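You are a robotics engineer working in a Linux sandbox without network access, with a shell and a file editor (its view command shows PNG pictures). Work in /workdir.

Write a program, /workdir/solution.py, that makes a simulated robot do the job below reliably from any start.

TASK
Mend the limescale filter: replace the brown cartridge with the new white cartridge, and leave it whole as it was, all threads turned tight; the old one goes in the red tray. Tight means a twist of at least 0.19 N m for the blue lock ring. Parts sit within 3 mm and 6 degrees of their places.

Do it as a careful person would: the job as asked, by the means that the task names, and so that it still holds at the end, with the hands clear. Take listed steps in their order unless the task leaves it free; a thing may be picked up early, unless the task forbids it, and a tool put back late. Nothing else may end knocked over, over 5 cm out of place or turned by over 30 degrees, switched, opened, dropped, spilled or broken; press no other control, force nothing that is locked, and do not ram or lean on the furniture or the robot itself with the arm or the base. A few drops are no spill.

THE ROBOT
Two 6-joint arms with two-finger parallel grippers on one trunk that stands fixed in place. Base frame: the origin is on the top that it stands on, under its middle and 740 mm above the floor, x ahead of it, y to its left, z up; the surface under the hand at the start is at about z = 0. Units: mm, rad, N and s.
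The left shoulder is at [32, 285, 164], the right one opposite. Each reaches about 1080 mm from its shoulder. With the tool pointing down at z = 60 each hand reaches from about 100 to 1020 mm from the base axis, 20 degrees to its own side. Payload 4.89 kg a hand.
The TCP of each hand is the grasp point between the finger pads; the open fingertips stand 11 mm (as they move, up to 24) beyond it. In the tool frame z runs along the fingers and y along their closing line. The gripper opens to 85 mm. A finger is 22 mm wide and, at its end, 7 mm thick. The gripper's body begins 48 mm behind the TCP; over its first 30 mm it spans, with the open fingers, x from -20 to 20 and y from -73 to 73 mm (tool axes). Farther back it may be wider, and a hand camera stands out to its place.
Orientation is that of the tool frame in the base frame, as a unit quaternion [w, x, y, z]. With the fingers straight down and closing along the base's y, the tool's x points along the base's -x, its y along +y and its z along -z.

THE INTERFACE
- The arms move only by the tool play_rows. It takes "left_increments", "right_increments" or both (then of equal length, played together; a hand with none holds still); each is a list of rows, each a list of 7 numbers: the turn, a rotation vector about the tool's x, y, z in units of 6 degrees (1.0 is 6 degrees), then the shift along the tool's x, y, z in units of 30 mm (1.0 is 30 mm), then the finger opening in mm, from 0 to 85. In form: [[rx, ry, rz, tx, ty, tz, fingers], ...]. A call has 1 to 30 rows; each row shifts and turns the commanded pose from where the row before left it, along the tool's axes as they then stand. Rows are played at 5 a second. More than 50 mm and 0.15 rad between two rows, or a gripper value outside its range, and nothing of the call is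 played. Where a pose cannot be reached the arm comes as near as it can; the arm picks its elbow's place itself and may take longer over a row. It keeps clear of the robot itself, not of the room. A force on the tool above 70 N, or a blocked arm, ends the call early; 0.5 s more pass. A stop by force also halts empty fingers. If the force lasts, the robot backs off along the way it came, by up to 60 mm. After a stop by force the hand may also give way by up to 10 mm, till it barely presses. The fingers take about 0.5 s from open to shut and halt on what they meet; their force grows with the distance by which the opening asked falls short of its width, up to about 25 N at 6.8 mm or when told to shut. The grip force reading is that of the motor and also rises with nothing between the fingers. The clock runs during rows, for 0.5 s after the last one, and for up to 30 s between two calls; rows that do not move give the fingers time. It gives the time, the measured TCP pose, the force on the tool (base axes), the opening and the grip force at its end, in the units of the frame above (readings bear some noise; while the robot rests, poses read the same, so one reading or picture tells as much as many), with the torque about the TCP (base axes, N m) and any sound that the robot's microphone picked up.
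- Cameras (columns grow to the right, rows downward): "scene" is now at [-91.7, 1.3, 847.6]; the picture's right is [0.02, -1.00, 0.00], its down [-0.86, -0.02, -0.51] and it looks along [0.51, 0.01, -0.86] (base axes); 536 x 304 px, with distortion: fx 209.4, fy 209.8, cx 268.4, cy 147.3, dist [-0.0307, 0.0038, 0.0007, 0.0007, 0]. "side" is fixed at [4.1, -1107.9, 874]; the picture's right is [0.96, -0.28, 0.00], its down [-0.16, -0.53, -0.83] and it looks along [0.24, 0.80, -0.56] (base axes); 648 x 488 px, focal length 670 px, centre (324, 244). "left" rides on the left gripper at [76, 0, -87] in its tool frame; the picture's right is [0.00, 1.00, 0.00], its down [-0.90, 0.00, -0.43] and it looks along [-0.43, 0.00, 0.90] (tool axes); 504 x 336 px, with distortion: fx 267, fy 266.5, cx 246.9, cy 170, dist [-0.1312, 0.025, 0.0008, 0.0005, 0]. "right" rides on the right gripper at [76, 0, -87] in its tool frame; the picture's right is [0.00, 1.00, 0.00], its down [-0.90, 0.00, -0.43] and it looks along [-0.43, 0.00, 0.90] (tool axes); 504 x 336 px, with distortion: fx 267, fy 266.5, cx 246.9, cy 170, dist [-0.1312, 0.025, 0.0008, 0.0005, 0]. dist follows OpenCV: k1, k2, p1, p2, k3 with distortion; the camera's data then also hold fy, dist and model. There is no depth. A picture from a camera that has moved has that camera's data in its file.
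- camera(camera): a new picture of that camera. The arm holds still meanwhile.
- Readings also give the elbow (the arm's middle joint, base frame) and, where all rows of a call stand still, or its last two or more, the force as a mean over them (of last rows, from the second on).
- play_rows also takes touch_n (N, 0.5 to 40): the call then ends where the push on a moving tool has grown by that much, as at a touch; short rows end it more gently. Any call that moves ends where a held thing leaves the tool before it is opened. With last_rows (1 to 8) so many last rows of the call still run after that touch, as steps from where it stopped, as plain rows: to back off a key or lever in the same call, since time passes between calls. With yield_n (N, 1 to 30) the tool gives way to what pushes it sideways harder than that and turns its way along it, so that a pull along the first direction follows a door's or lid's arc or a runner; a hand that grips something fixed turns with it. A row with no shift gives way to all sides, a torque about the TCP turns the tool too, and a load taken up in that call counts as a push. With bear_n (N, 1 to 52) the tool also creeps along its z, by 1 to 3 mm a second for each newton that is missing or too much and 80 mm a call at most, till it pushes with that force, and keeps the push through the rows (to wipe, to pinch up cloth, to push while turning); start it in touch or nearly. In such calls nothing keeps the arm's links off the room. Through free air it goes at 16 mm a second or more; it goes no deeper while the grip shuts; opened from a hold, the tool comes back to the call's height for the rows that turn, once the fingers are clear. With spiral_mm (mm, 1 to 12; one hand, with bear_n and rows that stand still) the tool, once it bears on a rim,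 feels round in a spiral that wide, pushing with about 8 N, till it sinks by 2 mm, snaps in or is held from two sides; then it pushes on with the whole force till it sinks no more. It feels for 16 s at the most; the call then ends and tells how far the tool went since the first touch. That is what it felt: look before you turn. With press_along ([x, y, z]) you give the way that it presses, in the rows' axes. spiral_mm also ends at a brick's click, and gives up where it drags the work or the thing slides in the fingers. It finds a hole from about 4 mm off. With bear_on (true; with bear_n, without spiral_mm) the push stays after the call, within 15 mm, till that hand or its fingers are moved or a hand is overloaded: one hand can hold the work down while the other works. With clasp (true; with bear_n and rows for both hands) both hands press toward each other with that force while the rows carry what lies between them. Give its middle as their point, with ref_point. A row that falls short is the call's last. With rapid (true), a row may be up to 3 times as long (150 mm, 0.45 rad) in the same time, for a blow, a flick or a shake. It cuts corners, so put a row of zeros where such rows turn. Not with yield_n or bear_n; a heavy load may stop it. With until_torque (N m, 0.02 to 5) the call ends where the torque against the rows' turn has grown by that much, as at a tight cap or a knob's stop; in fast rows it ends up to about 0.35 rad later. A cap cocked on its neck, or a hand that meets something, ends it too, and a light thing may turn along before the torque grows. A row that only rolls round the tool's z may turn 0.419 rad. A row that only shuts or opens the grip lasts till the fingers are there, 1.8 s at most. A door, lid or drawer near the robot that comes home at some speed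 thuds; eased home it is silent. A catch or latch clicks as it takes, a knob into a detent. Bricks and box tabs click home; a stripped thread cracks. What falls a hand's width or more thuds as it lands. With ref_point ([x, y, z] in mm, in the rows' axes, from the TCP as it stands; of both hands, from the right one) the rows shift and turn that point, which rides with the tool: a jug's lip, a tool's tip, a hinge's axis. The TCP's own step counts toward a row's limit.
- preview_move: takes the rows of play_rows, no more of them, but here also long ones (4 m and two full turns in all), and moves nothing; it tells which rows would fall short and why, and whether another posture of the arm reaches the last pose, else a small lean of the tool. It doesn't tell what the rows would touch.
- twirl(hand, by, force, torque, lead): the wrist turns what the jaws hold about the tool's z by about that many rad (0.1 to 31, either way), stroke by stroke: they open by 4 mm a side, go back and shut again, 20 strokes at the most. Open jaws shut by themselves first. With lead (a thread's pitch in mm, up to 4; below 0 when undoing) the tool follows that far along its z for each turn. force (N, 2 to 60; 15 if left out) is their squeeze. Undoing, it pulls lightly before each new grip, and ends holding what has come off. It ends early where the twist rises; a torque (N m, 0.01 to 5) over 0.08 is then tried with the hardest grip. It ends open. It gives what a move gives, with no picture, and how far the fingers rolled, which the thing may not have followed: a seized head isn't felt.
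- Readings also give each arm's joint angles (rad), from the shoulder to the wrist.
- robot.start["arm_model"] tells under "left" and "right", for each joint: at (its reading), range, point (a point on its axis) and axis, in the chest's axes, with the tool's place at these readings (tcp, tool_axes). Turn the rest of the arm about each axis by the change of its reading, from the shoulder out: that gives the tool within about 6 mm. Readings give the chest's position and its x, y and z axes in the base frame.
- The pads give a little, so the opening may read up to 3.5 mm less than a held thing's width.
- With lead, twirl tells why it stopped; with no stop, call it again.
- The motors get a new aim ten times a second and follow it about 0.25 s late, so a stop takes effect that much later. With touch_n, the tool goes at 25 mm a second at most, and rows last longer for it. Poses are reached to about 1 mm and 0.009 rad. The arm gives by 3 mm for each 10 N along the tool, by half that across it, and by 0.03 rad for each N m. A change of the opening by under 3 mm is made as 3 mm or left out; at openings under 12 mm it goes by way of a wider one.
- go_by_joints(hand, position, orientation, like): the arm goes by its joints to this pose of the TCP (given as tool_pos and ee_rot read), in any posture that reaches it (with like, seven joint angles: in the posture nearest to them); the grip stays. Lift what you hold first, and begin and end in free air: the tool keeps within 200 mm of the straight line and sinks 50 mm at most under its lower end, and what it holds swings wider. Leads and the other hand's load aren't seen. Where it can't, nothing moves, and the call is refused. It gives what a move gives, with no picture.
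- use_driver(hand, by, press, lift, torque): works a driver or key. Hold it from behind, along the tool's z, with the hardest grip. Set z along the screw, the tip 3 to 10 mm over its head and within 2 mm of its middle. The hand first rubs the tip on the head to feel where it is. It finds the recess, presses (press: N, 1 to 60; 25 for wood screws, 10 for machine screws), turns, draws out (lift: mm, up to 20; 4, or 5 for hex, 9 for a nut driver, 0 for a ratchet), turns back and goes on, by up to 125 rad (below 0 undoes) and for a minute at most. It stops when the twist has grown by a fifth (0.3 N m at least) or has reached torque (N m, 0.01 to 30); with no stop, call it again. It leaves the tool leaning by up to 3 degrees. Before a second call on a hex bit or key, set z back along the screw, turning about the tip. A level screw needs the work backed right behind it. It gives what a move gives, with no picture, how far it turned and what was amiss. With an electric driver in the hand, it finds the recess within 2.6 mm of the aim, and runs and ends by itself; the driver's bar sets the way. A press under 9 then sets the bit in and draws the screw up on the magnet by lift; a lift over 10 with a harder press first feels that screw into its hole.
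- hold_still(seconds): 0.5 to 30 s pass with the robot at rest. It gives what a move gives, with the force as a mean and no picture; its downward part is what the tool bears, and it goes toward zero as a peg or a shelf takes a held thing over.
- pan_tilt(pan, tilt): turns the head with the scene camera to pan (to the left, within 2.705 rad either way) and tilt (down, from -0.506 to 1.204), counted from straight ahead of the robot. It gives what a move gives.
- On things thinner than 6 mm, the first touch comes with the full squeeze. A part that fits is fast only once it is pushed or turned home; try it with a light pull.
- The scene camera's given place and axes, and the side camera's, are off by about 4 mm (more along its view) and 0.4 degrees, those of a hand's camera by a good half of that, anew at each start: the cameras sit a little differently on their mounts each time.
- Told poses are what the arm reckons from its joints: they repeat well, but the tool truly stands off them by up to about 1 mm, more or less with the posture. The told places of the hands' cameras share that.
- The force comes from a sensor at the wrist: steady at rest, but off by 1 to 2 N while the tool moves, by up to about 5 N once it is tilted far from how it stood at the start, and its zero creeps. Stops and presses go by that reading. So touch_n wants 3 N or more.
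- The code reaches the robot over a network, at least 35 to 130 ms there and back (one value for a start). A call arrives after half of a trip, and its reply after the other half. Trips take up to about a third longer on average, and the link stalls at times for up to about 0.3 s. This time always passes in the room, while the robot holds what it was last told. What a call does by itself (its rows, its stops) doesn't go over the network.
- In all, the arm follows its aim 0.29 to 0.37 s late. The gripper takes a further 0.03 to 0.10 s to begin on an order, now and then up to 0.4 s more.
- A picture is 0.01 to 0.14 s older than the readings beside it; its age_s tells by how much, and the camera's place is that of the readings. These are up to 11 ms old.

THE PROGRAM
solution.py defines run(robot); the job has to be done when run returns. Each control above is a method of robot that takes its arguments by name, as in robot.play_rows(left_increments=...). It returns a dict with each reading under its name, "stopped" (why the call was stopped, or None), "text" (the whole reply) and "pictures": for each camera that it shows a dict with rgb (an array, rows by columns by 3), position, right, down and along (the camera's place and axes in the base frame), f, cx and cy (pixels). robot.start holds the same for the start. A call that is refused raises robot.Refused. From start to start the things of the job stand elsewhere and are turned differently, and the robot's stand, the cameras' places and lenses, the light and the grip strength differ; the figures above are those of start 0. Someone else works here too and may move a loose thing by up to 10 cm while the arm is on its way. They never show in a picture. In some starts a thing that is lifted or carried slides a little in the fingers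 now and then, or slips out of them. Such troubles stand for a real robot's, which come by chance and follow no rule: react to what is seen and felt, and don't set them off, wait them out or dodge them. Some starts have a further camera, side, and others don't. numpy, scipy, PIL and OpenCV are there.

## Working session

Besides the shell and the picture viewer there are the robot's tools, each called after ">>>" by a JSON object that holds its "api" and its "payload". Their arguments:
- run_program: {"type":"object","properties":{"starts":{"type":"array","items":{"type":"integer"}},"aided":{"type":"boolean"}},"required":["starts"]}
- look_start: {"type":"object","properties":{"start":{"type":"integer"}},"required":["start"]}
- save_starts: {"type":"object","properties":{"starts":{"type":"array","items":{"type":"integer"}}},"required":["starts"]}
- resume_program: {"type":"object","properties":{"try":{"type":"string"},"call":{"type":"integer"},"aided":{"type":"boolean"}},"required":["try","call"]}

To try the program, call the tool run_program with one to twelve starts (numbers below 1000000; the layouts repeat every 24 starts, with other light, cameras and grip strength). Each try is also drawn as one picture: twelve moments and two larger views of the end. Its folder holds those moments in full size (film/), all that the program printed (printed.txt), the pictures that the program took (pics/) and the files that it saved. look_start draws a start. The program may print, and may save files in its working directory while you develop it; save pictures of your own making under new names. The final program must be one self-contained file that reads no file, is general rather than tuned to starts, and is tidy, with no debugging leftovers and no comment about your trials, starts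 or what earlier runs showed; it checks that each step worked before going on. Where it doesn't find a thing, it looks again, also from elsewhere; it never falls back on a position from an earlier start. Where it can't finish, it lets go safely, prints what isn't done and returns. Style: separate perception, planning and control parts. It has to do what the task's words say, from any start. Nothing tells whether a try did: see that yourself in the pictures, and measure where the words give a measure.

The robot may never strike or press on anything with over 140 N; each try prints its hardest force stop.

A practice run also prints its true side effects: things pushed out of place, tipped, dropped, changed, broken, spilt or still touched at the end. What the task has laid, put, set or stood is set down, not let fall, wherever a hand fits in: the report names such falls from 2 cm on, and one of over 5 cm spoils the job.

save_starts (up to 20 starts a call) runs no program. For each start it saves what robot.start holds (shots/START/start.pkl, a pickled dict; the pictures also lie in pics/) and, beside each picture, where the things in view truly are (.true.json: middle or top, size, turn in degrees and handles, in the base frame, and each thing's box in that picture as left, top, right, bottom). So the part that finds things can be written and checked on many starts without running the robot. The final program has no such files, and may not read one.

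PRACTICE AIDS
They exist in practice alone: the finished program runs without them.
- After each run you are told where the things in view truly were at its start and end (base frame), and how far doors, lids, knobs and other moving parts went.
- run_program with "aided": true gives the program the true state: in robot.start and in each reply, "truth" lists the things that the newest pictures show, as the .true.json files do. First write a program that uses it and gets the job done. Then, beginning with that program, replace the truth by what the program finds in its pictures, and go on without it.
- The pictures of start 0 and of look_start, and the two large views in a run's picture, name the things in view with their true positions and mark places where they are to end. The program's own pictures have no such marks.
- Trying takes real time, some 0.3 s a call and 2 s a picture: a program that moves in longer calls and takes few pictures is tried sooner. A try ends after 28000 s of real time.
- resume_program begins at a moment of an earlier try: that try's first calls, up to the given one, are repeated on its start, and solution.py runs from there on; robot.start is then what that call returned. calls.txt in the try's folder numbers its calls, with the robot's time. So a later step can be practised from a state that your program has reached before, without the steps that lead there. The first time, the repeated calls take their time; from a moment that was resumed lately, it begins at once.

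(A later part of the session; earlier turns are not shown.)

```bash
cd /workdir; python3 -c "
import pickle, json, glob
for i in range(24):
    s=pickle.load(open(f'shots/{i}/start.pkl','rb'))
    print(i, list(s['pictures']), s['left_tool_pos'], s['right_tool_pos'], s['pictures']['scene']['position'], s.get('chest position'), s.get('head pan, tilt'))
    d={}
    for f in glob.glob(f'shots/{i}/pics/*.true.json'):
        t=json.load(open(f))
        t = t if isinstance(t,list) else t.get('things',t)
        for o in t:
            d[o['name']]=o
    for k,o in sorted(d.items()): print('   ',{a:b for a,b in o.items() if a!='box'})
" | head -150
```

```text
0 ['scene', 'right', 'left', 'side'] [529.7, 185.1, 354.3] [566.9, -263.1, 265.1] [-91.7   1.3 847.6] [0.0, -0.0, 164.1] [0.021, 1.03]
    {'name': 'blue lock ring', 'centre': [227.0, -33.0, 52.0], 'size': [58.0, 58.0, 18.0], 'yaw': -127.0, 'tilt': 0, 'foot_top_z': [43.0, 61.0]}
    {'name': 'blue pyjama top', 'centre': [549.0, 418.0, 23.0], 'corners': [[451.0, 341.0, 14.0], [604.0, 318.0, 23.0], [654.0, 410.0, 2.0], [508.0, 531.0, 5.0]], 'top_z': 60.0, 'own_corners': [[460.0, 398.0, 2.0], [530.0, 339.0, 15.0], [604.0, 330.0, 11.0], [514.0, 519.0, 1.0]], 'lies_open': 0.24, 'neck': [656.0, 384.0, 14.0]}
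    {'name': 'brown cartridge', 'centre': [227.0, -33.0, 80.0], 'size': [28.0, 28.0, 76.0], 'yaw': -127.0, 'tilt': 0, 'foot_top_z': [42.0, 118.0]}
    {'name': 'cartridge stand', 'centre': [276.0, 214.0, 10.0], 'size': [100.0, 100.0, 20.0], 'yaw': -93.0, 'tilt': 0, 'foot_top_z': [0.0, 20.0]}
    {'name': 'clear filter dome', 'centre': [227.0, -33.0, 85.0], 'size': [44.0, 44.0, 86.0], 'yaw': -127.0, 'tilt': 0, 'foot_top_z': [42.0, 128.0]}
    {'name': 'limescale filter head', 'centre': [227.0, -33.0, 29.0], 'size': [120.0, 80.0, 58.0], 'yaw': -127.0, 'tilt': 0, 'foot_top_z': [0.0, 58.0]}
    {'name': 'limescale filter leaflet', 'centre': [550.0, -278.0, 133.0], 'size': [420.0, 193.0, 265.0], 'yaw': -75.0, 'tilt': 0, 'foot_top_z': [0.0, 265.0]}
    {'name': 'red tray', 'centre': [277.0, -233.0, 15.0], 'size': [130.0, 130.0, 30.0], 'yaw': -75.0, 'tilt': 0, 'foot_top_z': [0.0, 30.0]}
    {'name': 'scale scrap', 'top': [277.0, -233.0, 4.0], 'size': [124.0, 124.0], 'yaw': -75.0}
    {'name': 'white cartridge', 'centre': [229.0, 181.0, 46.0], 'size': [28.0, 28.0, 76.0], 'yaw': -122.0, 'tilt': 0, 'foot_top_z': [8.0, 84.0]}
1 ['scene', 'right', 'left', 'side'] [497.6, 259.3, 329.8] [507.2, -239.4, 301.0] [-100.7    2.5  839.3] [-0.1, -0.0, 163.7] [0.044, 1.161]
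    {'name': 'blue lock ring', 'centre': [277.0, 5.0, 52.0], 'size': [58.0, 58.0, 18.0], 'yaw': -86.0, 'tilt': 0, 'foot_top_z': [43.0, 61.0]}
    {'name': 'blue pyjama top', 'centre': [499.0, 418.0, 23.0], 'corners': [[401.0, 341.0, 14.0], [554.0, 318.0, 23.0], [604.0, 410.0, 2.0], [458.0, 531.0, 5.0]], 'top_z': 60.0, 'own_corners': [[410.0, 398.0, 2.0], [480.0, 339.0, 15.0], [554.0, 330.0, 11.0], [464.0, 519.0, 1.0]], 'lies_open': 0.24, 'neck': [606.0, 384.0, 14.0]}
    {'name': 'brown cartridge', 'centre': [277.0, 5.0, 80.0], 'size': [28.0, 28.0, 76.0], 'yaw': -86.0, 'tilt': 0, 'foot_top_z': [42.0, 118.0]}
    {'name': 'cartridge stand', 'centre': [212.0, 240.0, 10.0], 'size': [100.0, 100.0, 20.0], 'yaw': -90.0, 'tilt': 0, 'foot_top_z': [0.0, 20.0]}
    {'name': 'clear filter dome', 'centre': [277.0, 5.0, 85.0], 'size': [44.0, 44.0, 86.0], 'yaw': -86.0, 'tilt': 0, 'foot_top_z': [42.0, 128.0]}
    {'name': 'limescale filter head', 'centre': [277.0, 5.0, 29.0], 'size': [120.0, 80.0, 58.0], 'yaw': -86.0, 'tilt': 0, 'foot_top_z': [0.0, 58.0]}
    {'name': 'limescale filter leaflet', 'centre': [495.0, -370.0, 133.0], 'size': [420.0, 193.0, 265.0], 'yaw': -81.0, 'tilt': 0, 'foot_top_z': [0.0, 265.0]}
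    {'name': 'red tray', 'centre': [237.0, -218.0, 15.0], 'size': [130.0, 130.0, 30.0], 'yaw': -75.0, 'tilt': 0, 'foot_top_z': [0.0, 30.0]}
    {'name': 'scale scrap', 'top': [237.0, -218.0, 4.0], 'size': [124.0, 124.0], 'yaw': -75.0}
    {'name': 'white cartridge', 'centre': [248.0, 211.0, 46.0], 'size': [28.0, 28.0, 76.0], 'yaw': -2.0, 'tilt': 0, 'foot_top_z': [8.0, 84.0]}
2 ['scene', 'right', 'left', 'side'] [565.4, 281.5, 279.6] [547.3, -123.8, 264.7] [-101.4  -10.4  839.5] [0.2, 0.0, 164.0] [-0.176, 1.157]
    {'name': 'blue lock ring', 'centre': [244.0, 21.0, 52.0], 'size': [58.0, 58.0, 18.0], 'yaw': -117.0, 'tilt': 0, 'foot_top_z': [43.0, 61.0]}
    {'name': 'blue pyjama top', 'centre': [399.0, 418.0, 23.0], 'corners': [[301.0, 341.0, 14.0], [454.0, 318.0, 23.0], [504.0, 410.0, 2.0], [358.0, 531.0, 5.0]], 'top_z': 60.0, 'own_corners': [[310.0, 398.0, 2.0], [380.0, 339.0, 15.0], [454.0, 330.0, 11.0], [364.0, 519.0, 1.0]], 'lies_open': 0.24, 'neck': [506.0, 384.0, 14.0]}
    {'name': 'brown cartridge', 'centre': [244.0, 21.0, 80.0], 'size': [28.0, 28.0, 76.0], 'yaw': -117.0, 'tilt': 0, 'foot_top_z': [42.0, 118.0]}
    {'name': 'clear filter dome', 'centre': [244.0, 21.0, 85.0], 'size': [44.0, 44.0, 86.0], 'yaw': -117.0, 'tilt': 0, 'foot_top_z': [42.0, 128.0]}
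    {'name': 'limescale filter head', 'centre': [244.0, 21.0, 29.0], 'size': [120.0, 80.0, 58.0], 'yaw': -117.0, 'tilt': 0, 'foot_top_z': [0.0, 58.0]}
    {'name': 'limescale filter leaflet', 'centre': [416.0, -358.0, 133.0], 'size': [420.0, 193.0, 265.0], 'yaw': -90.0, 'tilt': 0, 'foot_top_z': [0.0, 265.0]}
    {'name': 'scale scrap', 'top': [92.0, -193.0, 4.0], 'size': [124.0, 124.0], 'yaw': -121.0}
    {'name': 'white cartridge', 'centre': [185.0, 265.0, 14.0], 'size': [28.0, 28.0, 76.0], 'yaw': 147.0, 'tilt': 90, 'foot_top_z': [-2.0, 30.0]}
3 ['scene', 'right', 'left', 'side'] [589.8, 404.4, 250.0] [547.0, -123.1, 326.0] [-104.8    9.5  836.8] [-0.1, 0.0, 164.0] [0.171, 1.204]
    {'name': 'blue lock ring', 'centre': [174.0, 39.0, 52.0], 'size': [58.0, 58.0, 18.0], 'yaw': -67.0, 'tilt': 0, 'foot_top_z': [43.0, 61.0]}
    {'name': 'blue pyjama top', 'centre': [499.0, 468.0, 23.0], 'corners': [[401.0, 391.0, 14.0], [554.0, 368.0, 23.0], [604.0, 460.0, 2.0], [458.0, 581.0, 5.0]], 'top_z': 60.0, 'own_corners': [[410.0, 448.0, 2.0], [480.0, 389.0, 15.0], [554.0, 380.0, 11.0], [464.0, 569.0, 1.0]], 'lies_open': 0.24, 'neck': [606.0, 434.0, 14.0]}
    {'name': 'brown cartridge', 'centre': [174.0, 39.0, 80.0], 'size': [28.0, 28.0, 76.0], 'yaw': -67.0, 'tilt': 0, 'foot_top_z': [42.0, 118.0]}
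    {'name': 'clear filter dome', 'centre': [174.0, 39.0, 85.0], 'size': [44.0, 44.0, 86.0], 'yaw': -67.0, 'tilt': 0, 'foot_top_z': [42.0, 128.0]}
    {'name': 'limescale filter head', 'centre': [174.0, 39.0, 29.0], 'size': [120.0, 80.0, 58.0], 'yaw': -67.0, 'tilt': 0, 'foot_top_z': [0.0, 58.0]}
    {'name': 'limescale filter leaflet', 'centre': [542.0, -322.0, 133.0], 'size': [420.0, 193.0, 265.0], 'yaw': -96.0, 'tilt': 0, 'foot_top_z': [0.0, 265.0]}
    {'name': 'red tray', 'centre': [275.0, -156.0, 15.0], 'size': [130.0, 130.0, 30.0], 'yaw': -60.0, 'tilt': 0, 'foot_top_z': [0.0, 30.0]}
    {'name': 'scale scrap', 'top': [275.0, -156.0, 4.0], 'size': [124.0, 124.0], 'yaw': -60.0}
    {'name': 'white cartridge', 'centre': [220.0, 312.0, 14.0], 'size': [28.0, 28.0, 76.0], 'yaw': 27.0, 'tilt': 89, 'foot_top_z': [-4.0, 32.0]}
4 ['scene', 'right', 'left', 'side'] [552.5, 96.2, 252.3] [497.0, -470.2, 250.8] [-9.620e+01 -8.000e-01  8.431e+02] [0.1, -0.1, 164.1] [-0.012, 1.098]
    {'name': 'blue lock ring', 'centre': [396.0, -114.0, 52.0], 'size': [58.0, 58.0, 18.0], 'yaw': -14.0, 'tilt': 0, 'foot_top_z': [43.0, 61.0]}
    {'name': 'blue pyjama top', 'centre': [549.0, 368.0, 23.0], 'corners': [[451.0, 291.0, 14.0], [604.0, 269.0, 23.0], [654.0, 361.0, 2.0], [508.0, 482.0, 5.0]], 'top_z': 60.0, 'own_corners': [[460.0, 348.0, 2.0], [530.0, 289.0, 15.0], [604.0, 280.0, 11.0], [513.0, 469.0, 1.0]], 'lies_open': 0.24, 'neck': [656.0, 335.0, 14.0]}
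    {'name': 'brown cartridge', 'centre': [396.0, -114.0, 80.0], 'size': [28.0, 28.0, 76.0], 'yaw': -14.0, 'tilt': 0, 'foot_top_z': [42.0, 118.0]}
    {'name': 'cartridge stand', 'centre': [245.0, 203.0, 10.0], 'size': [100.0, 100.0, 20.0], 'yaw': -72.0, 'tilt': 0, 'foot_top_z': [0.0, 20.0]}
    {'name': 'clear filter dome', 'centre': [396.0, -114.0, 85.0], 'size': [44.0, 44.0, 86.0], 'yaw': -14.0, 'tilt': 0, 'foot_top_z': [42.0, 128.0]}
    {'name': 'limescale filter head', 'centre': [396.0, -114.0, 29.0], 'size': [120.0, 80.0, 58.0], 'yaw': -14.0, 'tilt': 0, 'foot_top_z': [0.0, 58.0]}
    {'name': 'limescale filter leaflet', 'centre': [612.0, -382.0, 133.0], 'size': [420.0, 193.0, 265.0], 'yaw': -90.0, 'tilt': 0, 'foot_top_z': [0.0, 265.0]}
    {'name': 'red tray', 'centre': [287.0, -302.0, 15.0], 'size': [130.0, 130.0, 30.0], 'yaw': -93.0, 'tilt': 0, 'foot_top_z': [0.0, 30.0]}
    {'name': 'scale scrap', 'top': [287.0, -302.0, 4.0], 'size': [124.0, 124.0], 'yaw': -93.0}
    {'name': 'wet flannel', 'centre': [397.0, -830.0, 35.0], 'corners': [[265.0, -828.0, 26.0], [251.0, -861.0, 23.0], [443.0, -924.0, 24.0], [502.0, -774.0, 31.0]], 'top_z': 64.0, 'own_corners': [[524.0, -812.0, 23.0], [436.0, -807.0, 23.0], [251.0, -861.0, 23.0], [443.0, -924.0, 24.0]], 'lies_open': 0.49}
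    {'name': 'white cartridge', 'centre': [262.0, 186.0, 46.0], 'size': [28.0, 28.0, 76.0], 'yaw': 66.0, 'tilt': 0, 'foot_top_z': [8.0, 84.0]}
5 ['scene', 'right', 'left', 'side'] [557.6, 56.6, 280.9] [636.0, -492.0, 335.9] [-94.2  -3.6 845.2] [0.2, 0.1, 164.1] [-0.056, 1.066]
    {'name': 'blue lock ring', 'centre': [291.0, -65.0, 52.0], 'size': [58.0, 58.0, 18.0], 'yaw': -177.0, 'tilt': 0, 'foot_top_z': [43.0, 61.0]}
    {'name': 'blue pyjama top', 'centre': [449.0, 368.0, 23.0], 'corners': [[351.0, 291.0, 14.0], [504.0, 268.0, 23.0], [554.0, 360.0, 2.0], [408.0, 481.0, 5.0]], 'top_z': 60.0, 'own_corners': [[360.0, 348.0, 2.0], [430.0, 289.0, 15.0], [504.0, 280.0, 11.0], [414.0, 469.0, 1.0]], 'lies_open': 0.24, 'neck': [556.0, 334.0, 14.0]}
    {'name': 'brown cartridge', 'centre': [291.0, -65.0, 80.0], 'size': [28.0, 28.0, 76.0], 'yaw': -177.0, 'tilt': 0, 'foot_top_z': [42.0, 118.0]}
    {'name': 'clear filter dome', 'centre': [291.0, -65.0, 85.0], 'size': [44.0, 44.0, 86.0], 'yaw': -177.0, 'tilt': 0, 'foot_top_z': [42.0, 128.0]}
    {'name': 'limescale filter head', 'centre': [291.0, -65.0, 29.0], 'size': [120.0, 80.0, 58.0], 'yaw': -177.0, 'tilt': 0, 'foot_top_z': [0.0, 58.0]}
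    {'name': 'limescale filter leaflet', 'centre': [509.0, -349.0, 133.0], 'size': [420.0, 193.0, 265.0], 'yaw': -91.0, 'tilt': 0, 'foot_top_z': [0.0, 265.0]}
    {'name': 'scale scrap', 'top': [201.0, -274.0, 4.0], 'size': [124.0, 124.0], 'yaw': -56.0}
    {'name': 'white cartridge', 'centre': [214.0, 170.0, 46.0], 'size': [28.0, 28.0, 76.0], 'yaw': 166.0, 'tilt': 0, 'foot_top_z': [8.0, 84.0]}
6 ['scene', 'right', 'left', 'side'] [600.2, 259.4, 256.1] [547.6, -249.7, 303.7] [-97.5   1.  842. ] [0.1, 0.1, 163.9] [0.016, 1.115]
    {'name': 'blue lock ring', 'centre': [251.0, 40.0, 52.0], 'size': [58.0, 58.0, 18.0], 'yaw': -117.0, 'tilt': 0, 'foot_top_z': [43.0, 61.0]}
    {'name': 'blue pyjama top', 'centre': [599.0, 418.0, 23.0], 'corners': [[501.0, 341.0, 14.0], [654.0, 318.0, 23.0], [704.0, 410.0, 2.0], [558.0, 531.0, 5.0]], 'top_z': 60.0, 'own_corners': [[510.0, 398.0, 2.0], [580.0, 339.0, 15.0], [654.0, 330.0, 11.0], [564.0, 519.0, 1.0]], 'lies_open': 0.24, 'neck': [706.0, 384.0, 14.0]}
    {'name': 'brown cartridge', 'centre': [251.0, 40.0, 80.0], 'size': [28.0, 28.0, 76.0], 'yaw': -117.0, 'tilt': 0, 'foot_top_z': [42.0, 118.0]}
    {'name': 'cartridge stand', 'centre': [314.0, 217.0, 10.0], 'size': [100.0, 100.0, 20.0], 'yaw': -98.0, 'tilt': 0, 'foot_top_z': [0.0, 20.0]}
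    {'name': 'clear filter dome', 'centre': [251.0, 40.0, 85.0], 'size': [44.0, 44.0, 86.0], 'yaw': -117.0, 'tilt': 0, 'foot_top_z': [42.0, 128.0]}
    {'name': 'limescale filter head', 'centre': [251.0, 40.0, 29.0], 'size': [120.0, 80.0, 58.0], 'yaw': -117.0, 'tilt': 0, 'foot_top_z': [0.0, 58.0]}
    {'name': 'limescale filter leaflet', 'centre': [611.0, -327.0, 133.0], 'size': [420.0, 193.0, 265.0], 'yaw': -75.0, 'tilt': 0, 'foot_top_z': [0.0, 265.0]}
    {'name': 'red tray', 'centre': [360.0, -305.0, 15.0], 'size': [130.0, 130.0, 30.0], 'yaw': -85.0, 'tilt': 0, 'foot_top_z': [0.0, 30.0]}
    {'name': 'scale scrap', 'top': [360.0, -305.0, 4.0], 'size': [124.0, 124.0], 'yaw': -85.0}
    {'name': 'white cartridge', 'centre': [384.0, 296.0, 14.0], 'size': [28.0, 28.0, 76.0], 'yaw': -24.0, 'tilt': 89, 'foot_top_z': [-4.0, 32.0]}
7 ['scene', 'right', 'left', 'side'] [677.5, 379.5, 248.4] [537.9, -159.1, 330.4] [-100.3  -12.3  840.6] [-0.2, -0.3, 164.0] [-0.202, 1.138]
    {'name': 'blue lock ring', 'centre': [226.0, 48.0, 52.0], 'size': [58.0, 58.0, 18.0], 'yaw': -141.0, 'tilt': 0, 'foot_top_z': [43.0, 61.0]}
    {'name': 'blue pyjama top', 'centre': [599.0, 418.0, 23.0], 'corners': [[501.0, 341.0, 14.0], [654.0, 318.0, 23.0], [704.0, 410.0, 2.0], [558.0, 531.0, 5.0]], 'top_z': 60.0, 'own_corners': [[510.0, 398.0, 2.0], [580.0, 339.0, 15.0], [654.0, 330.0, 11.0], [564.0, 519.0, 1.0]], 'lies_open': 0.24, 'neck': [706.0, 384.0, 14.0]}
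    {'name': 'brown cartridge', 'centre': [226.0, 48.0, 80.0], 'size': [28.0, 28.0, 76.0], 'yaw': -141.0, 'tilt': 0, 'foot_top_z': [42.0, 118.0]}
    {'name': 'clear filter dome', 'centre': [226.0, 48.0, 85.0], 'size': [44.0, 44.0, 86.0], 'yaw': -141.0, 'tilt': 0, 'foot_top_z': [42.0, 128.0]}
    {'name': 'limescale filter head', 'centre': [226.0, 48.0, 29.0], 'size': [120.0, 80.0, 58.0], 'yaw': -141.0, 'tilt': 0, 'foot_top_z': [0.0, 58.0]}
    {'name': 'limescale filter leaflet', 'centre': [631.0, -352.0, 133.0], 'size': [420.0, 193.0, 265.0], 'yaw': -86.0, 'tilt': 0, 'foot_top_z': [0.0, 265.0]}
    {'name': 'red tray', 'centre': [354.0, -249.0, 15.0], 'size': [130.0, 130.0, 30.0], 'yaw': -116.0, 'tilt': 0, 'foot_top_z': [0.0, 30.0]}
    {'name': 'scale scrap', 'top': [354.0, -249.0, 4.0], 'size': [124.0, 124.0], 'yaw': -116.0}
    {'name': 'white cartridge', 'centre': [263.0, 204.0, 46.0], 'size': [28.0, 28.0, 76.0], 'yaw': -146.0, 'tilt': 0, 'foot_top_z': [8.0, 84.0]}
8 ['scene', 'right', 'left', 'side'] [592.1, 245.6, 341.7] [518.6, -213.3, 263.0] [-96.   -5.3 843.5] [0.1, -0.1, 164.0] [-0.082, 1.093]
    {'name': 'blue lock ring', 'centre': [263.0, 20.0, 52.0], 'size': [58.0, 58.0, 18.0], 'yaw': -96.0, 'tilt': 0, 'foot_top_z': [43.0, 61.0]}
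    {'name': 'blue pyjama top', 'centre': [599.0, 418.0, 23.0], 'corners': [[501.0, 341.0, 14.0], [654.0, 318.0, 23.0], [704.0, 410.0, 2.0], [558.0, 531.0, 5.0]], 'top_z': 60.0, 'own_corners': [[510.0, 398.0, 2.0], [580.0, 339.0, 15.0], [654.0, 330.0, 11.0], [564.0, 519.0, 1.0]], 'lies_open': 0.24, 'neck': [706.0, 384.0, 14.0]}
    {'name': 'brown cartridge', 'centre': [263.0, 20.0, 80.0], 'size': [28.0, 28.0, 76.0], 'yaw': -96.0, 'tilt': 0, 'foot_top_z': [42.0, 118.0]}
    {'name': 'clear filter dome', 'centre': [263.0, 20.0, 85.0], 'size': [44.0, 44.0, 86.0], 'yaw': -96.0, 'tilt': 0, 'foot_top_z': [42.0, 128.0]}
    {'name': 'limescale filter head', 'centre': [263.0, 20.0, 29.0], 'size': [120.0, 80.0, 58.0], 'yaw': -96.0, 'tilt': 0, 'foot_top_z': [0.0, 58.0]}
    {'name': 'limescale filter leaflet', 'centre': [632.0, -311.0, 133.0], 'size': [420.0, 193.0, 265.0], 'yaw': -97.0, 'tilt': 0, 'foot_top_z': [0.0, 265.0]}
    {'name': 'red tray', 'centre': [375.0, -283.0, 15.0], 'size': [130.0, 130.0, 30.0], 'yaw': -62.0, 'tilt': 0, 'foot_top_z': [0.0, 30.0]}
    {'name': 'scale scrap', 'top': [375.0, -283.0, 4.0], 'size': [124.0, 124.0], 'yaw': -62.0}
    {'name': 'white cartridge', 'centre': [350.0, 274.0, 14.0], 'size': [28.0, 28.0, 76.0], 'yaw': -15.0, 'tilt': 89, 'foot_top_z': [-4.0, 32.0]}
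9 ['scene', 'right', 'left', 'side'] [553.6, 92.1, 329.7] [653.5, -281.8, 272.1] [-100.2   -8.7  840.2] [0.1, -0.1, 163.9] [-0.145, 1.145]
    {'name': 'blue lock ring', 'centre': [130.0, -24.0, 52.0], 'size': [58.0, 58.0, 18.0], 'yaw': -98.0, 'tilt': 0, 'foot_top_z': [43.0, 61.0]}
    {'name': 'blue pyjama top', 'centre': [449.0, 368.0, 23.0], 'corners': [[351.0, 291.0, 14.0], [504.0, 268.0, 23.0], [554.0, 360.0, 2.0], [408.0, 481.0, 5.0]], 'top_z': 60.0, 'own_corners': [[360.0, 348.0, 2.0], [430.0, 289.0, 15.0], [504.0, 280.0, 11.0], [414.0, 469.0, 1.0]], 'lies_open': 0.24, 'neck': [556.0, 334.0, 14.0]}
    {'name': 'brown cartridge', 'centre': [130.0, -24.0, 80.0], 'size': [28.0, 28.0, 76.0], 'yaw': -98.0, 'tilt': 0, 'foot_top_z': [42.0, 118.0]}
    {'name': 'clear filter dome', 'centre': [130.0, -24.0, 85.0], 'size': [44.0, 44.0, 86.0], 'yaw': -98.0, 'tilt': 0, 'foot_top_z': [42.0, 128.0]}
    {'name': 'limescale filter head', 'centre': [130.0, -24.0, 29.0], 'size': [120.0, 80.0, 58.0], 'yaw': -98.0, 'tilt': 0, 'foot_top_z': [0.0, 58.0]}
    {'name': 'limescale filter leaflet', 'centre': [475.0, -367.0, 133.0], 'size': [420.0, 193.0, 265.0], 'yaw': -96.0, 'tilt': 0, 'foot_top_z': [0.0, 265.0]}
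    {'name': 'white cartridge', 'centre': [112.0, 120.0, 46.0], 'size': [28.0, 28.0, 76.0], 'yaw': -165.0, 'tilt': 0, 'foot_top_z': [8.0, 84.0]}
10 ['scene', 'right', 'left', 'side'] [652.3, 247.2, 292.8] [533.5, -171.7, 346.3] [-98.3  -1.8 841.3] [0.0, 0.0, 163.9] [-0.03, 1.127]
    {'name': 'blue lock ring', 'centre': [270.0, 8.0, 52.0], 'size': [58.0, 58.0, 18.0], 'yaw': -36.0, 'tilt': 0, 'foot_top_z': [43.0, 61.0]}
    {'name': 'blue pyjama top', 'centre': [549.0, 368.0, 23.0], 'corners': [[451.0, 291.0, 14.0], [604.0, 268.0, 23.0], [654.0, 360.0, 2.0], [508.0, 481.0, 5.0]], 'top_z': 60.0, 'own_corners': [[460.0, 348.0, 2.0], [530.0, 289.0, 15.0], [604.0, 280.0, 11.0], [514.0, 469.0, 1.0]], 'lies_open': 0.24, 'neck': [656.0, 334.0, 14.0]}
    {'name': 'brown cartridge', 'centre': [270.0, 8.0, 80.0], 'size': [28.0, 28.0, 76.0], 'yaw': -36.0, 'tilt': 0, 'foot_top_z': [42.0, 118.0]}
    {'name': 'clear filter dome', 'centre': [270.0, 8.0, 85.0], 'size': [44.0, 44.0, 86.0], 'yaw': -36.0, 'tilt': 0, 'foot_top_z': [42.0, 128.0]}
    {'name': 'limescale filter head', 'centre': [270.0, 8.0, 29.0], 'size': [120.0, 80.0, 58.0], 'yaw': -36.0, 'tilt': 0, 'foot_top_z': [0.0, 58.0]}
    {'name': 'limescale filter leaflet', 'centre': [564.0, -365.0, 133.0], 'size': [420.0, 193.0, 265.0], 'yaw': -78.0, 'tilt': 0, 'foot_top_z': [0.0, 265.0]}
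    {'name': 'red tray', 'centre': [317.0, -269.0, 15.0], 'size': [130.0, 130.0, 30.0], 'yaw': -107.0, 'tilt': 0, 'foot_top_z': [0.0, 30.0]}
    {'name': 'scale scrap', 'top': [317.0, -269.0, 4.0], 'size': [124.0, 124.0], 'yaw': -107.0}
    {'name': 'white cartridge', 'centre': [294.0, 229.0, 46.0], 'size': [28.0, 28.0, 76.0], 'yaw': -50.0, 'tilt': 0, 'foot_top_z': [8.0, 84.0]}
11 ['scene', 'right', 'left', 'side'] [536.0, 166.2, 318.9] [594.4, -428.9, 354.7] [-93.2  -5.9 846.3] [0.1, 0.1, 164.0] [-0.089, 1.051]
    {'name': 'blue lock ring', 'centre': [452.0, -92.0, 52.0], 'size': [58.0, 58.0, 18.0], 'yaw': -123.0, 'tilt': 0, 'foot_top_z': [43.0, 61.0]}
    {'name': 'blue pyjama top', 'centre': [599.0, 418.0, 23.0], 'corners': [[501.0, 341.0, 14.0], [654.0, 318.0, 23.0], [704.0, 410.0, 2.0], [558.0, 531.0, 5.0]], 'top_z': 60.0, 'own_corners': [[510.0, 398.0, 2.0], [580.0, 339.0, 15.0], [654.0, 330.0, 11.0], [564.0, 519.0, 1.0]], 'lies_open': 0.24, 'neck': [706.0, 384.0, 14.0]}
    {'name': 'brown cartridge', 'centre': [452.0, -92.0, 80.0], 'size': [28.0, 28.0, 76.0], 'yaw': -123.0, 'tilt': 0, 'foot_top_z': [42.0, 118.0]}
    {'name': 'cartridge stand', 'centre': [281.0, 204.0, 10.0], 'size': [100.0, 100.0, 20.0], 'yaw': -122.0, 'tilt': 0, 'foot_top_z': [0.0, 20.0]}
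    {'name': 'clear filter dome', 'centre': [452.0, -92.0, 85.0], 'size': [44.0, 44.0, 86.0], 'yaw': -123.0, 'tilt': 0, 'foot_top_z': [42.0, 128.0]}
    {'name': 'limescale filter head', 'centre': [452.0, -92.0, 29.0], 'size': [120.0, 80.0, 58.0], 'yaw': -123.0, 'tilt': 0, 'foot_top_z': [0.0, 58.0]}
    {'name': 'limescale filter leaflet', 'centre': [644.0, -373.0, 133.0], 'size': [420.0, 193.0, 265.0], 'yaw': -89.0, 'tilt': 0, 'foot_top_z': [0.0, 265.0]}
    {'name': 'scale scrap', 'top': [281.0, -264.0, 4.0], 'size': [124.0, 124.0], 'yaw': -98.0}
    {'name': 'white cartridge', 'centre': [369.0, 252.0, 38.0], 'size': [28.0, 28.0, 76.0], 'yaw': -57.0, 'tilt': 0, 'foot_top_z': [0.0, 76.0]}
12 ['scene', 'right', 'left', 'side'] [533.9, 460.3, 281.7] [549.4, -113.0, 265.2] [-100.1   -3.1  839.9] [0.0, 0.1, 164.1] [-0.052, 1.152]
    {'name': 'blue lock ring', 'centre': [235.0, 96.0, 52.0], 'size': [58.0, 58.0, 18.0], 'yaw': -152.0, 'tilt': 0, 'foot_top_z': [43.0, 61.0]}
    {'name': 'blue pyjama top', 'centre': [549.0, 468.0, 23.0], 'corners': [[451.0, 391.0, 14.0], [604.0, 368.0, 23.0], [654.0, 460.0, 2.0], [508.0, 581.0, 5.0]], 'top_z': 60.0, 'own_corners': [[460.0, 448.0, 2.0], [530.0, 389.0, 15.0], [604.0, 380.0, 11.0], [514.0, 569.0, 1.0]], 'lies_open': 0.24, 'neck': [656.0, 434.0, 14.0]}
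    {'name': 'brown cartridge', 'centre': [235.0, 96.0, 80.0], 'size': [28.0, 28.0, 76.0], 'yaw': -152.0, 'tilt': 0, 'foot_top_z': [42.0, 118.0]}
    {'name': 'cartridge stand', 'centre': [262.0, 268.0, 10.0], 'size': [100.0, 100.0, 20.0], 'yaw': -84.0, 'tilt': 0, 'foot_top_z': [0.0, 20.0]}
    {'name': 'clear filter dome', 'centre': [235.0, 96.0, 85.0], 'size': [44.0, 44.0, 86.0], 'yaw': -152.0, 'tilt': 0, 'foot_top_z': [42.0, 128.0]}
    {'name': 'limescale filter head', 'centre': [235.0, 96.0, 29.0], 'size': [120.0, 80.0, 58.0], 'yaw': -152.0, 'tilt': 0, 'foot_top_z': [0.0, 58.0]}
    {'name': 'limescale filter leaflet', 'centre': [589.0, -259.0, 133.0], 'size': [420.0, 193.0, 265.0], 'yaw': -85.0, 'tilt': 0, 'foot_top_z': [0.0, 265.0]}
    {'name': 'red tray', 'centre': [278.0, -247.0, 15.0], 'size': [130.0, 130.0, 30.0], 'yaw': -66.0, 'tilt': 0, 'foot_top_z': [0.0, 30.0]}
    {'name': 'scale scrap', 'top': [278.0, -247.0, 4.0], 'size': [124.0, 124.0], 'yaw': -66.0}
    {'name': 'white cartridge', 'centre': [309.0, 263.0, 46.0], 'size': [28.0, 28.0, 76.0], 'yaw': -70.0, 'tilt': 0, 'foot_top_z': [8.0, 84.0]}
13 ['scene', 'right', 'left', 'side'] [495.2, 483.2, 316.6] [558.8, -54.6, 325.6] [-103.1   -2.6  837.5] [-0.0, 0.0, 164.1] [-0.047, 1.192]
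    {'name': 'blue lock ring', 'centre': [219.0, 83.0, 52.0], 'size': [58.0, 58.0, 18.0], 'yaw': -115.0, 'tilt': 0, 'foot_top_z': [43.0, 61.0]}
    {'name': 'blue pyjama top', 'centre': [499.0, 468.0, 23.0], 'corners': [[401.0, 391.0, 14.0], [554.0, 368.0, 23.0], [604.0, 460.0, 2.0], [458.0, 581.0, 5.0]], 'top_z': 60.0, 'own_corners': [[410.0, 448.0, 2.0], [480.0, 389.0, 15.0], [554.0, 380.0, 11.0], [464.0, 569.0, 1.0]], 'lies_open': 0.24, 'neck': [606.0, 434.0, 14.0]}
    {'name': 'brown cartridge', 'centre': [219.0, 83.0, 80.0], 'size': [28.0, 28.0, 76.0], 'yaw': -115.0, 'tilt': 0, 'foot_top_z': [42.0, 118.0]}
    {'name': 'clear filter dome', 'centre': [219.0, 83.0, 85.0], 'size': [44.0, 44.0, 86.0], 'yaw': -115.0, 'tilt': 0, 'foot_top_z': [42.0, 128.0]}
    {'name': 'limescale filter head', 'centre': [219.0, 83.0, 29.0], 'size': [120.0, 80.0, 58.0], 'yaw': -115.0, 'tilt': 0, 'foot_top_z': [0.0, 58.0]}
    {'name': 'limescale filter leaflet', 'centre': [506.0, -298.0, 133.0], 'size': [420.0, 193.0, 265.0], 'yaw': -101.0, 'tilt': 0, 'foot_top_z': [0.0, 265.0]}
    {'name': 'scale scrap', 'top': [220.0, -144.0, 4.0], 'size': [124.0, 124.0], 'yaw': -92.0}
    {'name': 'white cartridge', 'centre': [234.0, 242.0, 46.0], 'size': [28.0, 28.0, 76.0], 'yaw': 162.0, 'tilt': 0, 'foot_top_z': [8.0, 84.0]}
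14 ['scene', 'right', 'left', 'side'] [388.3, -1.6, 355.2] [356.1, -480.3, 301.7] [-111.    18.2  834.2] [0.1, -0.1, 164.1] [0.356, 1.253]
    {'name': 'blue lock ring', 'centre': [77.0, -125.0, 52.0], 'size': [58.0, 58.0, 18.0], 'yaw': 133.0, 'tilt': 0, 'foot_top_z': [43.0, 61.0]}
    {'name': 'blue pyjama top', 'centre': [296.0, -506.0, 23.0], 'corners': [[311.0, -383.0, 14.0], [187.0, -476.0, 23.0], [217.0, -576.0, 2.0], [405.0, -558.0, 5.0]], 'top_z': 60.0, 'own_corners': [[345.0, -430.0, 2.0], [254.0, -438.0, 15.0], [195.0, -484.0, 11.0], [393.0, -553.0, 1.0]], 'lies_open': 0.24, 'neck': [197.0, -559.0, 14.0]}
    {'name': 'brown cartridge', 'centre': [77.0, -125.0, 80.0], 'size': [28.0, 28.0, 76.0], 'yaw': 133.0, 'tilt': 0, 'foot_top_z': [42.0, 118.0]}
    {'name': 'cartridge stand', 'centre': [397.0, -164.0, 10.0], 'size': [100.0, 100.0, 20.0], 'yaw': 129.0, 'tilt': 0, 'foot_top_z': [0.0, 20.0]}
    {'name': 'clear filter dome', 'centre': [77.0, -125.0, 85.0], 'size': [44.0, 44.0, 86.0], 'yaw': 133.0, 'tilt': 0, 'foot_top_z': [42.0, 128.0]}
    {'name': 'limescale filter head', 'centre': [77.0, -125.0, 29.0], 'size': [120.0, 80.0, 58.0], 'yaw': 133.0, 'tilt': 0, 'foot_top_z': [0.0, 58.0]}
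    {'name': 'scale scrap', 'top': [-4.0, 194.0, 4.0], 'size': [124.0, 124.0], 'yaw': 130.0}
    {'name': 'white cartridge', 'centre': [310.0, -118.0, 14.0], 'size': [28.0, 28.0, 76.0], 'yaw': 40.0, 'tilt': 90, 'foot_top_z': [-5.0, 33.0]}Traceback (most recent call last):
  File "<string>", line 12, in <module>
    for k,o in sorted(d.items()): print('   ',{a:b for a,b in o.items() if a!='box'})
                                  ~~~~~^^^^^^^^^^^^^^^^^^^^^^^^^^^^^^^^^^^^^^^^^^^^^^
BrokenPipeError: [Errno 32] Broken pipe
```

```bash
cd /workdir; python3 -c "
import pickle, json, glob
for i in range(24):
    s=pickle.load(open(f'shots/{i}/start.pkl','rb'))
    d={}
    for f in glob.glob(f'shots/{i}/pics/*.true.json'):
        t=json.load(open(f))['things']
        for o in t:
            d[o['name']]=o
    def g(n):
        o=d.get(n)
        if not o: return '-'
        c=o.get('centre',o.get('top'))
        return '%d,%d,%d y%d t%s'%(*c,o['yaw'],o.get('tilt',''))
    print(i, 'side' in s['pictures'], 'H',g('limescale filter head'),'|W',g('white cartridge'),'|S',g('cartridge stand'),'|T',g('scale scrap'),'|L',g('limescale filter leaflet'), [k for k in d if k not in ('limescale filter head','white cartridge','cartridge stand','scale scrap','limescale filter leaflet','red tray','blue lock ring','brown cartridge','clear filter dome','blue pyjama top')])
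"
python3 -c "
from PIL import Image
for k in range(2):
    W=Image.new('RGB',(536*3,304*4))
    for i in range(12):
        W.paste(Image.open(f'/workdir/shots/{i+12*k}/pics/000_scene.png'),((i%3)*536,(i//3)*304))
    W.save(f'/workdir/pics/scenes{k}.png')
"
```

```text
0 True H 227,-33,29 y-127 t0 |W 229,181,46 y-122 t0 |S 276,214,10 y-93 t0 |T 277,-233,4 y-75 t |L 550,-278,133 y-75 t0 []
1 True H 277,5,29 y-86 t0 |W 248,211,46 y-2 t0 |S 212,240,10 y-90 t0 |T 237,-218,4 y-75 t |L 495,-370,133 y-81 t0 []
2 True H 244,21,29 y-117 t0 |W 185,265,14 y147 t90 |S - |T 92,-193,4 y-121 t |L 416,-358,133 y-90 t0 []
3 True H 174,39,29 y-67 t0 |W 220,312,14 y27 t89 |S - |T 275,-156,4 y-60 t |L 542,-322,133 y-96 t0 []
4 True H 396,-114,29 y-14 t0 |W 262,186,46 y66 t0 |S 245,203,10 y-72 t0 |T 287,-302,4 y-93 t |L 612,-382,133 y-90 t0 ['wet flannel']
5 True H 291,-65,29 y-177 t0 |W 214,170,46 y166 t0 |S - |T 201,-274,4 y-56 t |L 509,-349,133 y-91 t0 []
6 True H 251,40,29 y-117 t0 |W 384,296,14 y-24 t89 |S 314,217,10 y-98 t0 |T 360,-305,4 y-85 t |L 611,-327,133 y-75 t0 []
7 True H 226,48,29 y-141 t0 |W 263,204,46 y-146 t0 |S - |T 354,-249,4 y-116 t |L 631,-352,133 y-86 t0 []
8 True H 263,20,29 y-96 t0 |W 350,274,14 y-15 t89 |S - |T 375,-283,4 y-62 t |L 632,-311,133 y-97 t0 []
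9 True H 130,-24,29 y-98 t0 |W 112,120,46 y-165 t0 |S - |T - |L 475,-367,133 y-96 t0 []
10 True H 270,8,29 y-36 t0 |W 294,229,46 y-50 t0 |S - |T 317,-269,4 y-107 t |L 564,-365,133 y-78 t0 []
11 True H 452,-92,29 y-123 t0 |W 369,252,38 y-57 t0 |S 281,204,10 y-122 t0 |T 281,-264,4 y-98 t |L 644,-373,133 y-89 t0 []
12 True H 235,96,29 y-152 t0 |W 309,263,46 y-70 t0 |S 262,268,10 y-84 t0 |T 278,-247,4 y-66 t |L 589,-259,133 y-85 t0 []
13 True H 219,83,29 y-115 t0 |W 234,242,46 y162 t0 |S - |T 220,-144,4 y-92 t |L 506,-298,133 y-101 t0 []
14 True H 77,-125,29 y133 t0 |W 310,-118,14 y40 t90 |S 397,-164,10 y129 t0 |T -4,194,4 y130 t |L - ['yellow soap']
15 True H 306,-38,29 y-82 t0 |W 227,228,14 y68 t90 |S 311,172,10 y-105 t0 |T 292,-271,4 y-107 t |L 627,-422,133 y-87 t0 []
16 True H 175,74,29 y-28 t0 |W 152,219,46 y-38 t0 |S - |T 85,-231,4 y-79 t |L 419,-329,133 y-87 t0 []
17 True H 210,-87,29 y-66 t0 |W 254,242,46 y-1 t0 |S 259,188,10 y-54 t0 |T 243,-288,4 y-68 t |L 521,-353,133 y-98 t0 []
18 True H 225,40,29 y-36 t0 |W 201,232,46 y60 t0 |S - |T 227,-246,4 y-81 t |L 487,-397,133 y-86 t0 []
19 True H 297,-36,29 y-60 t0 |W 245,271,38 y59 t0 |S 181,224,10 y-109 t0 |T 236,-306,4 y-109 t |L 479,-363,133 y-86 t0 []
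20 True H 250,23,29 y-106 t0 |W 112,113,14 y161 t89 |S 177,186,10 y-114 t0 |T 229,-335,4 y-122 t |L 464,-360,133 y-96 t0 []
21 True H 169,20,29 y-118 t0 |W 293,182,14 y-93 t90 |S - |T 259,-285,4 y-107 t |L 504,-359,133 y-94 t0 []
22 True H 212,85,29 y-134 t0 |W 196,276,46 y-175 t0 |S 224,271,10 y-114 t0 |T 251,-166,4 y-94 t |L 527,-317,133 y-84 t0 []
23 True H 238,82,29 y-135 t0 |W 225,283,46 y33 t0 |S - |T 234,-244,4 y-108 t |L 494,-339,133 y-96 t0 []
```

View /workdir/pics/scenes0.png

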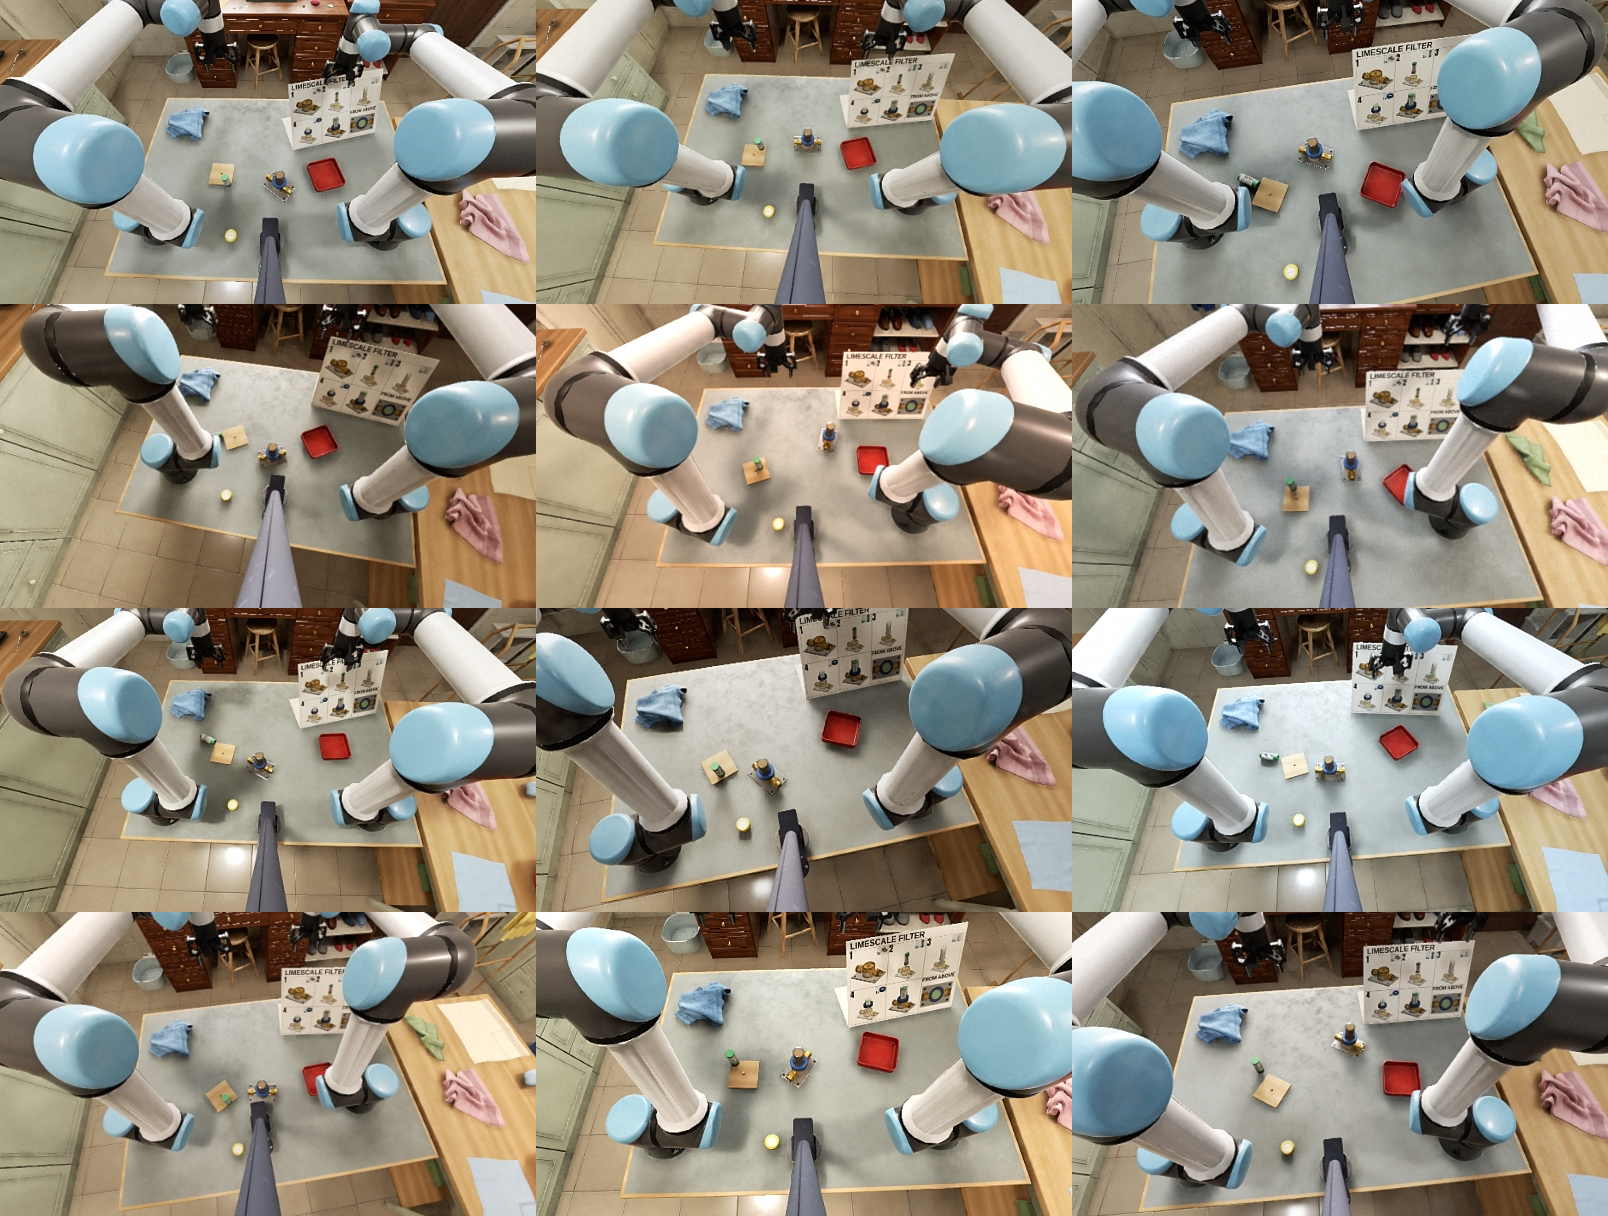

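View /workdir/pics/scenes1.png

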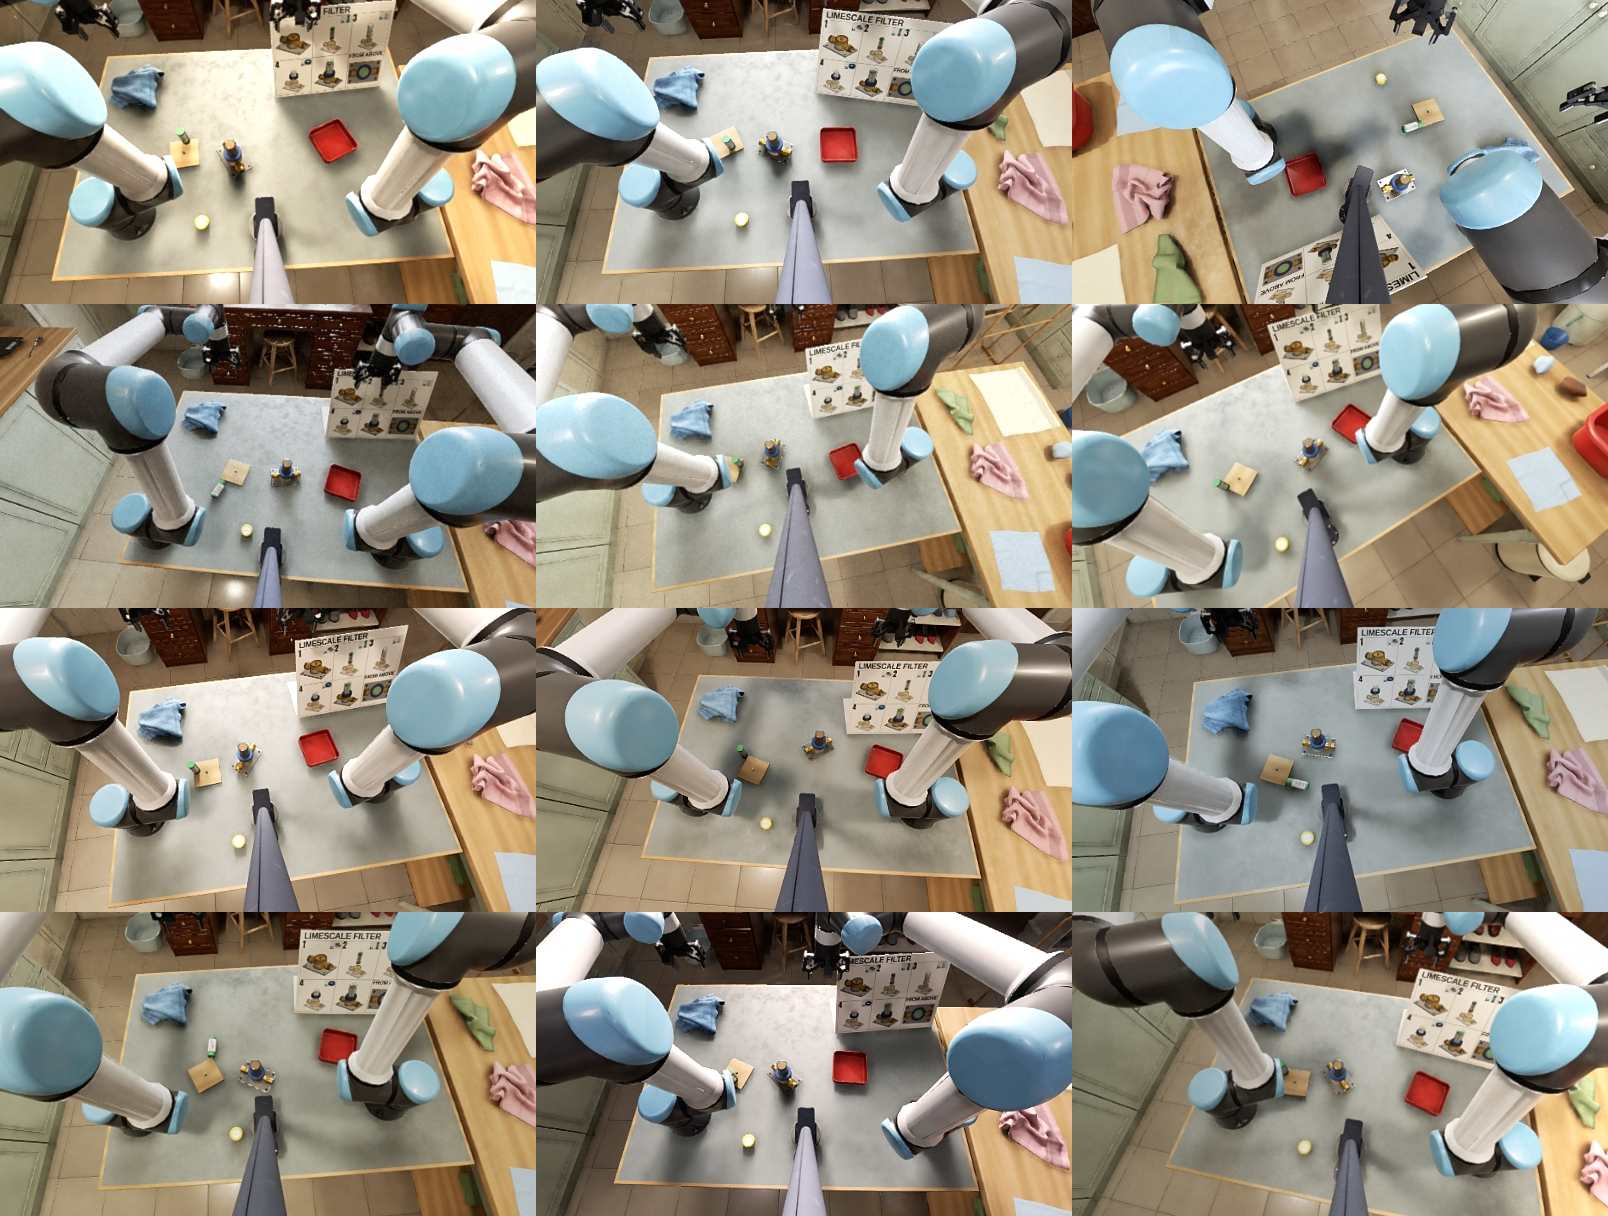

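```bash
cd /workdir; python3 -c "
from PIL import Image
import json
W=Image.new('RGB',(1600,1000))
k=0
for i in range(24):
    t=json.load(open(f'shots/{i}/pics/000_side.true.json'))['things']
    for o in t:
        if o['name']=='limescale filter head' and k<10:
            b=o['box']; cx=(b[0]+b[2])//2; cy=(b[1]+b[3])//2-12
            im=Image.open(f'shots/{i}/pics/000_side.png').crop((cx-40,cy-62,cx+40,cy+63)).resize((320,500),Image.LANCZOS)
            W.paste(im,((k%5)*320,(k//5)*500)); k+=1
W.save('pics/side_zoom.png')
Image.open('shots/0/pics/000_right.png').rotate(180).resize((1512,1008),Image.LANCZOS).save('pics/leaf0.png')
"
```

```text
(no output)
```

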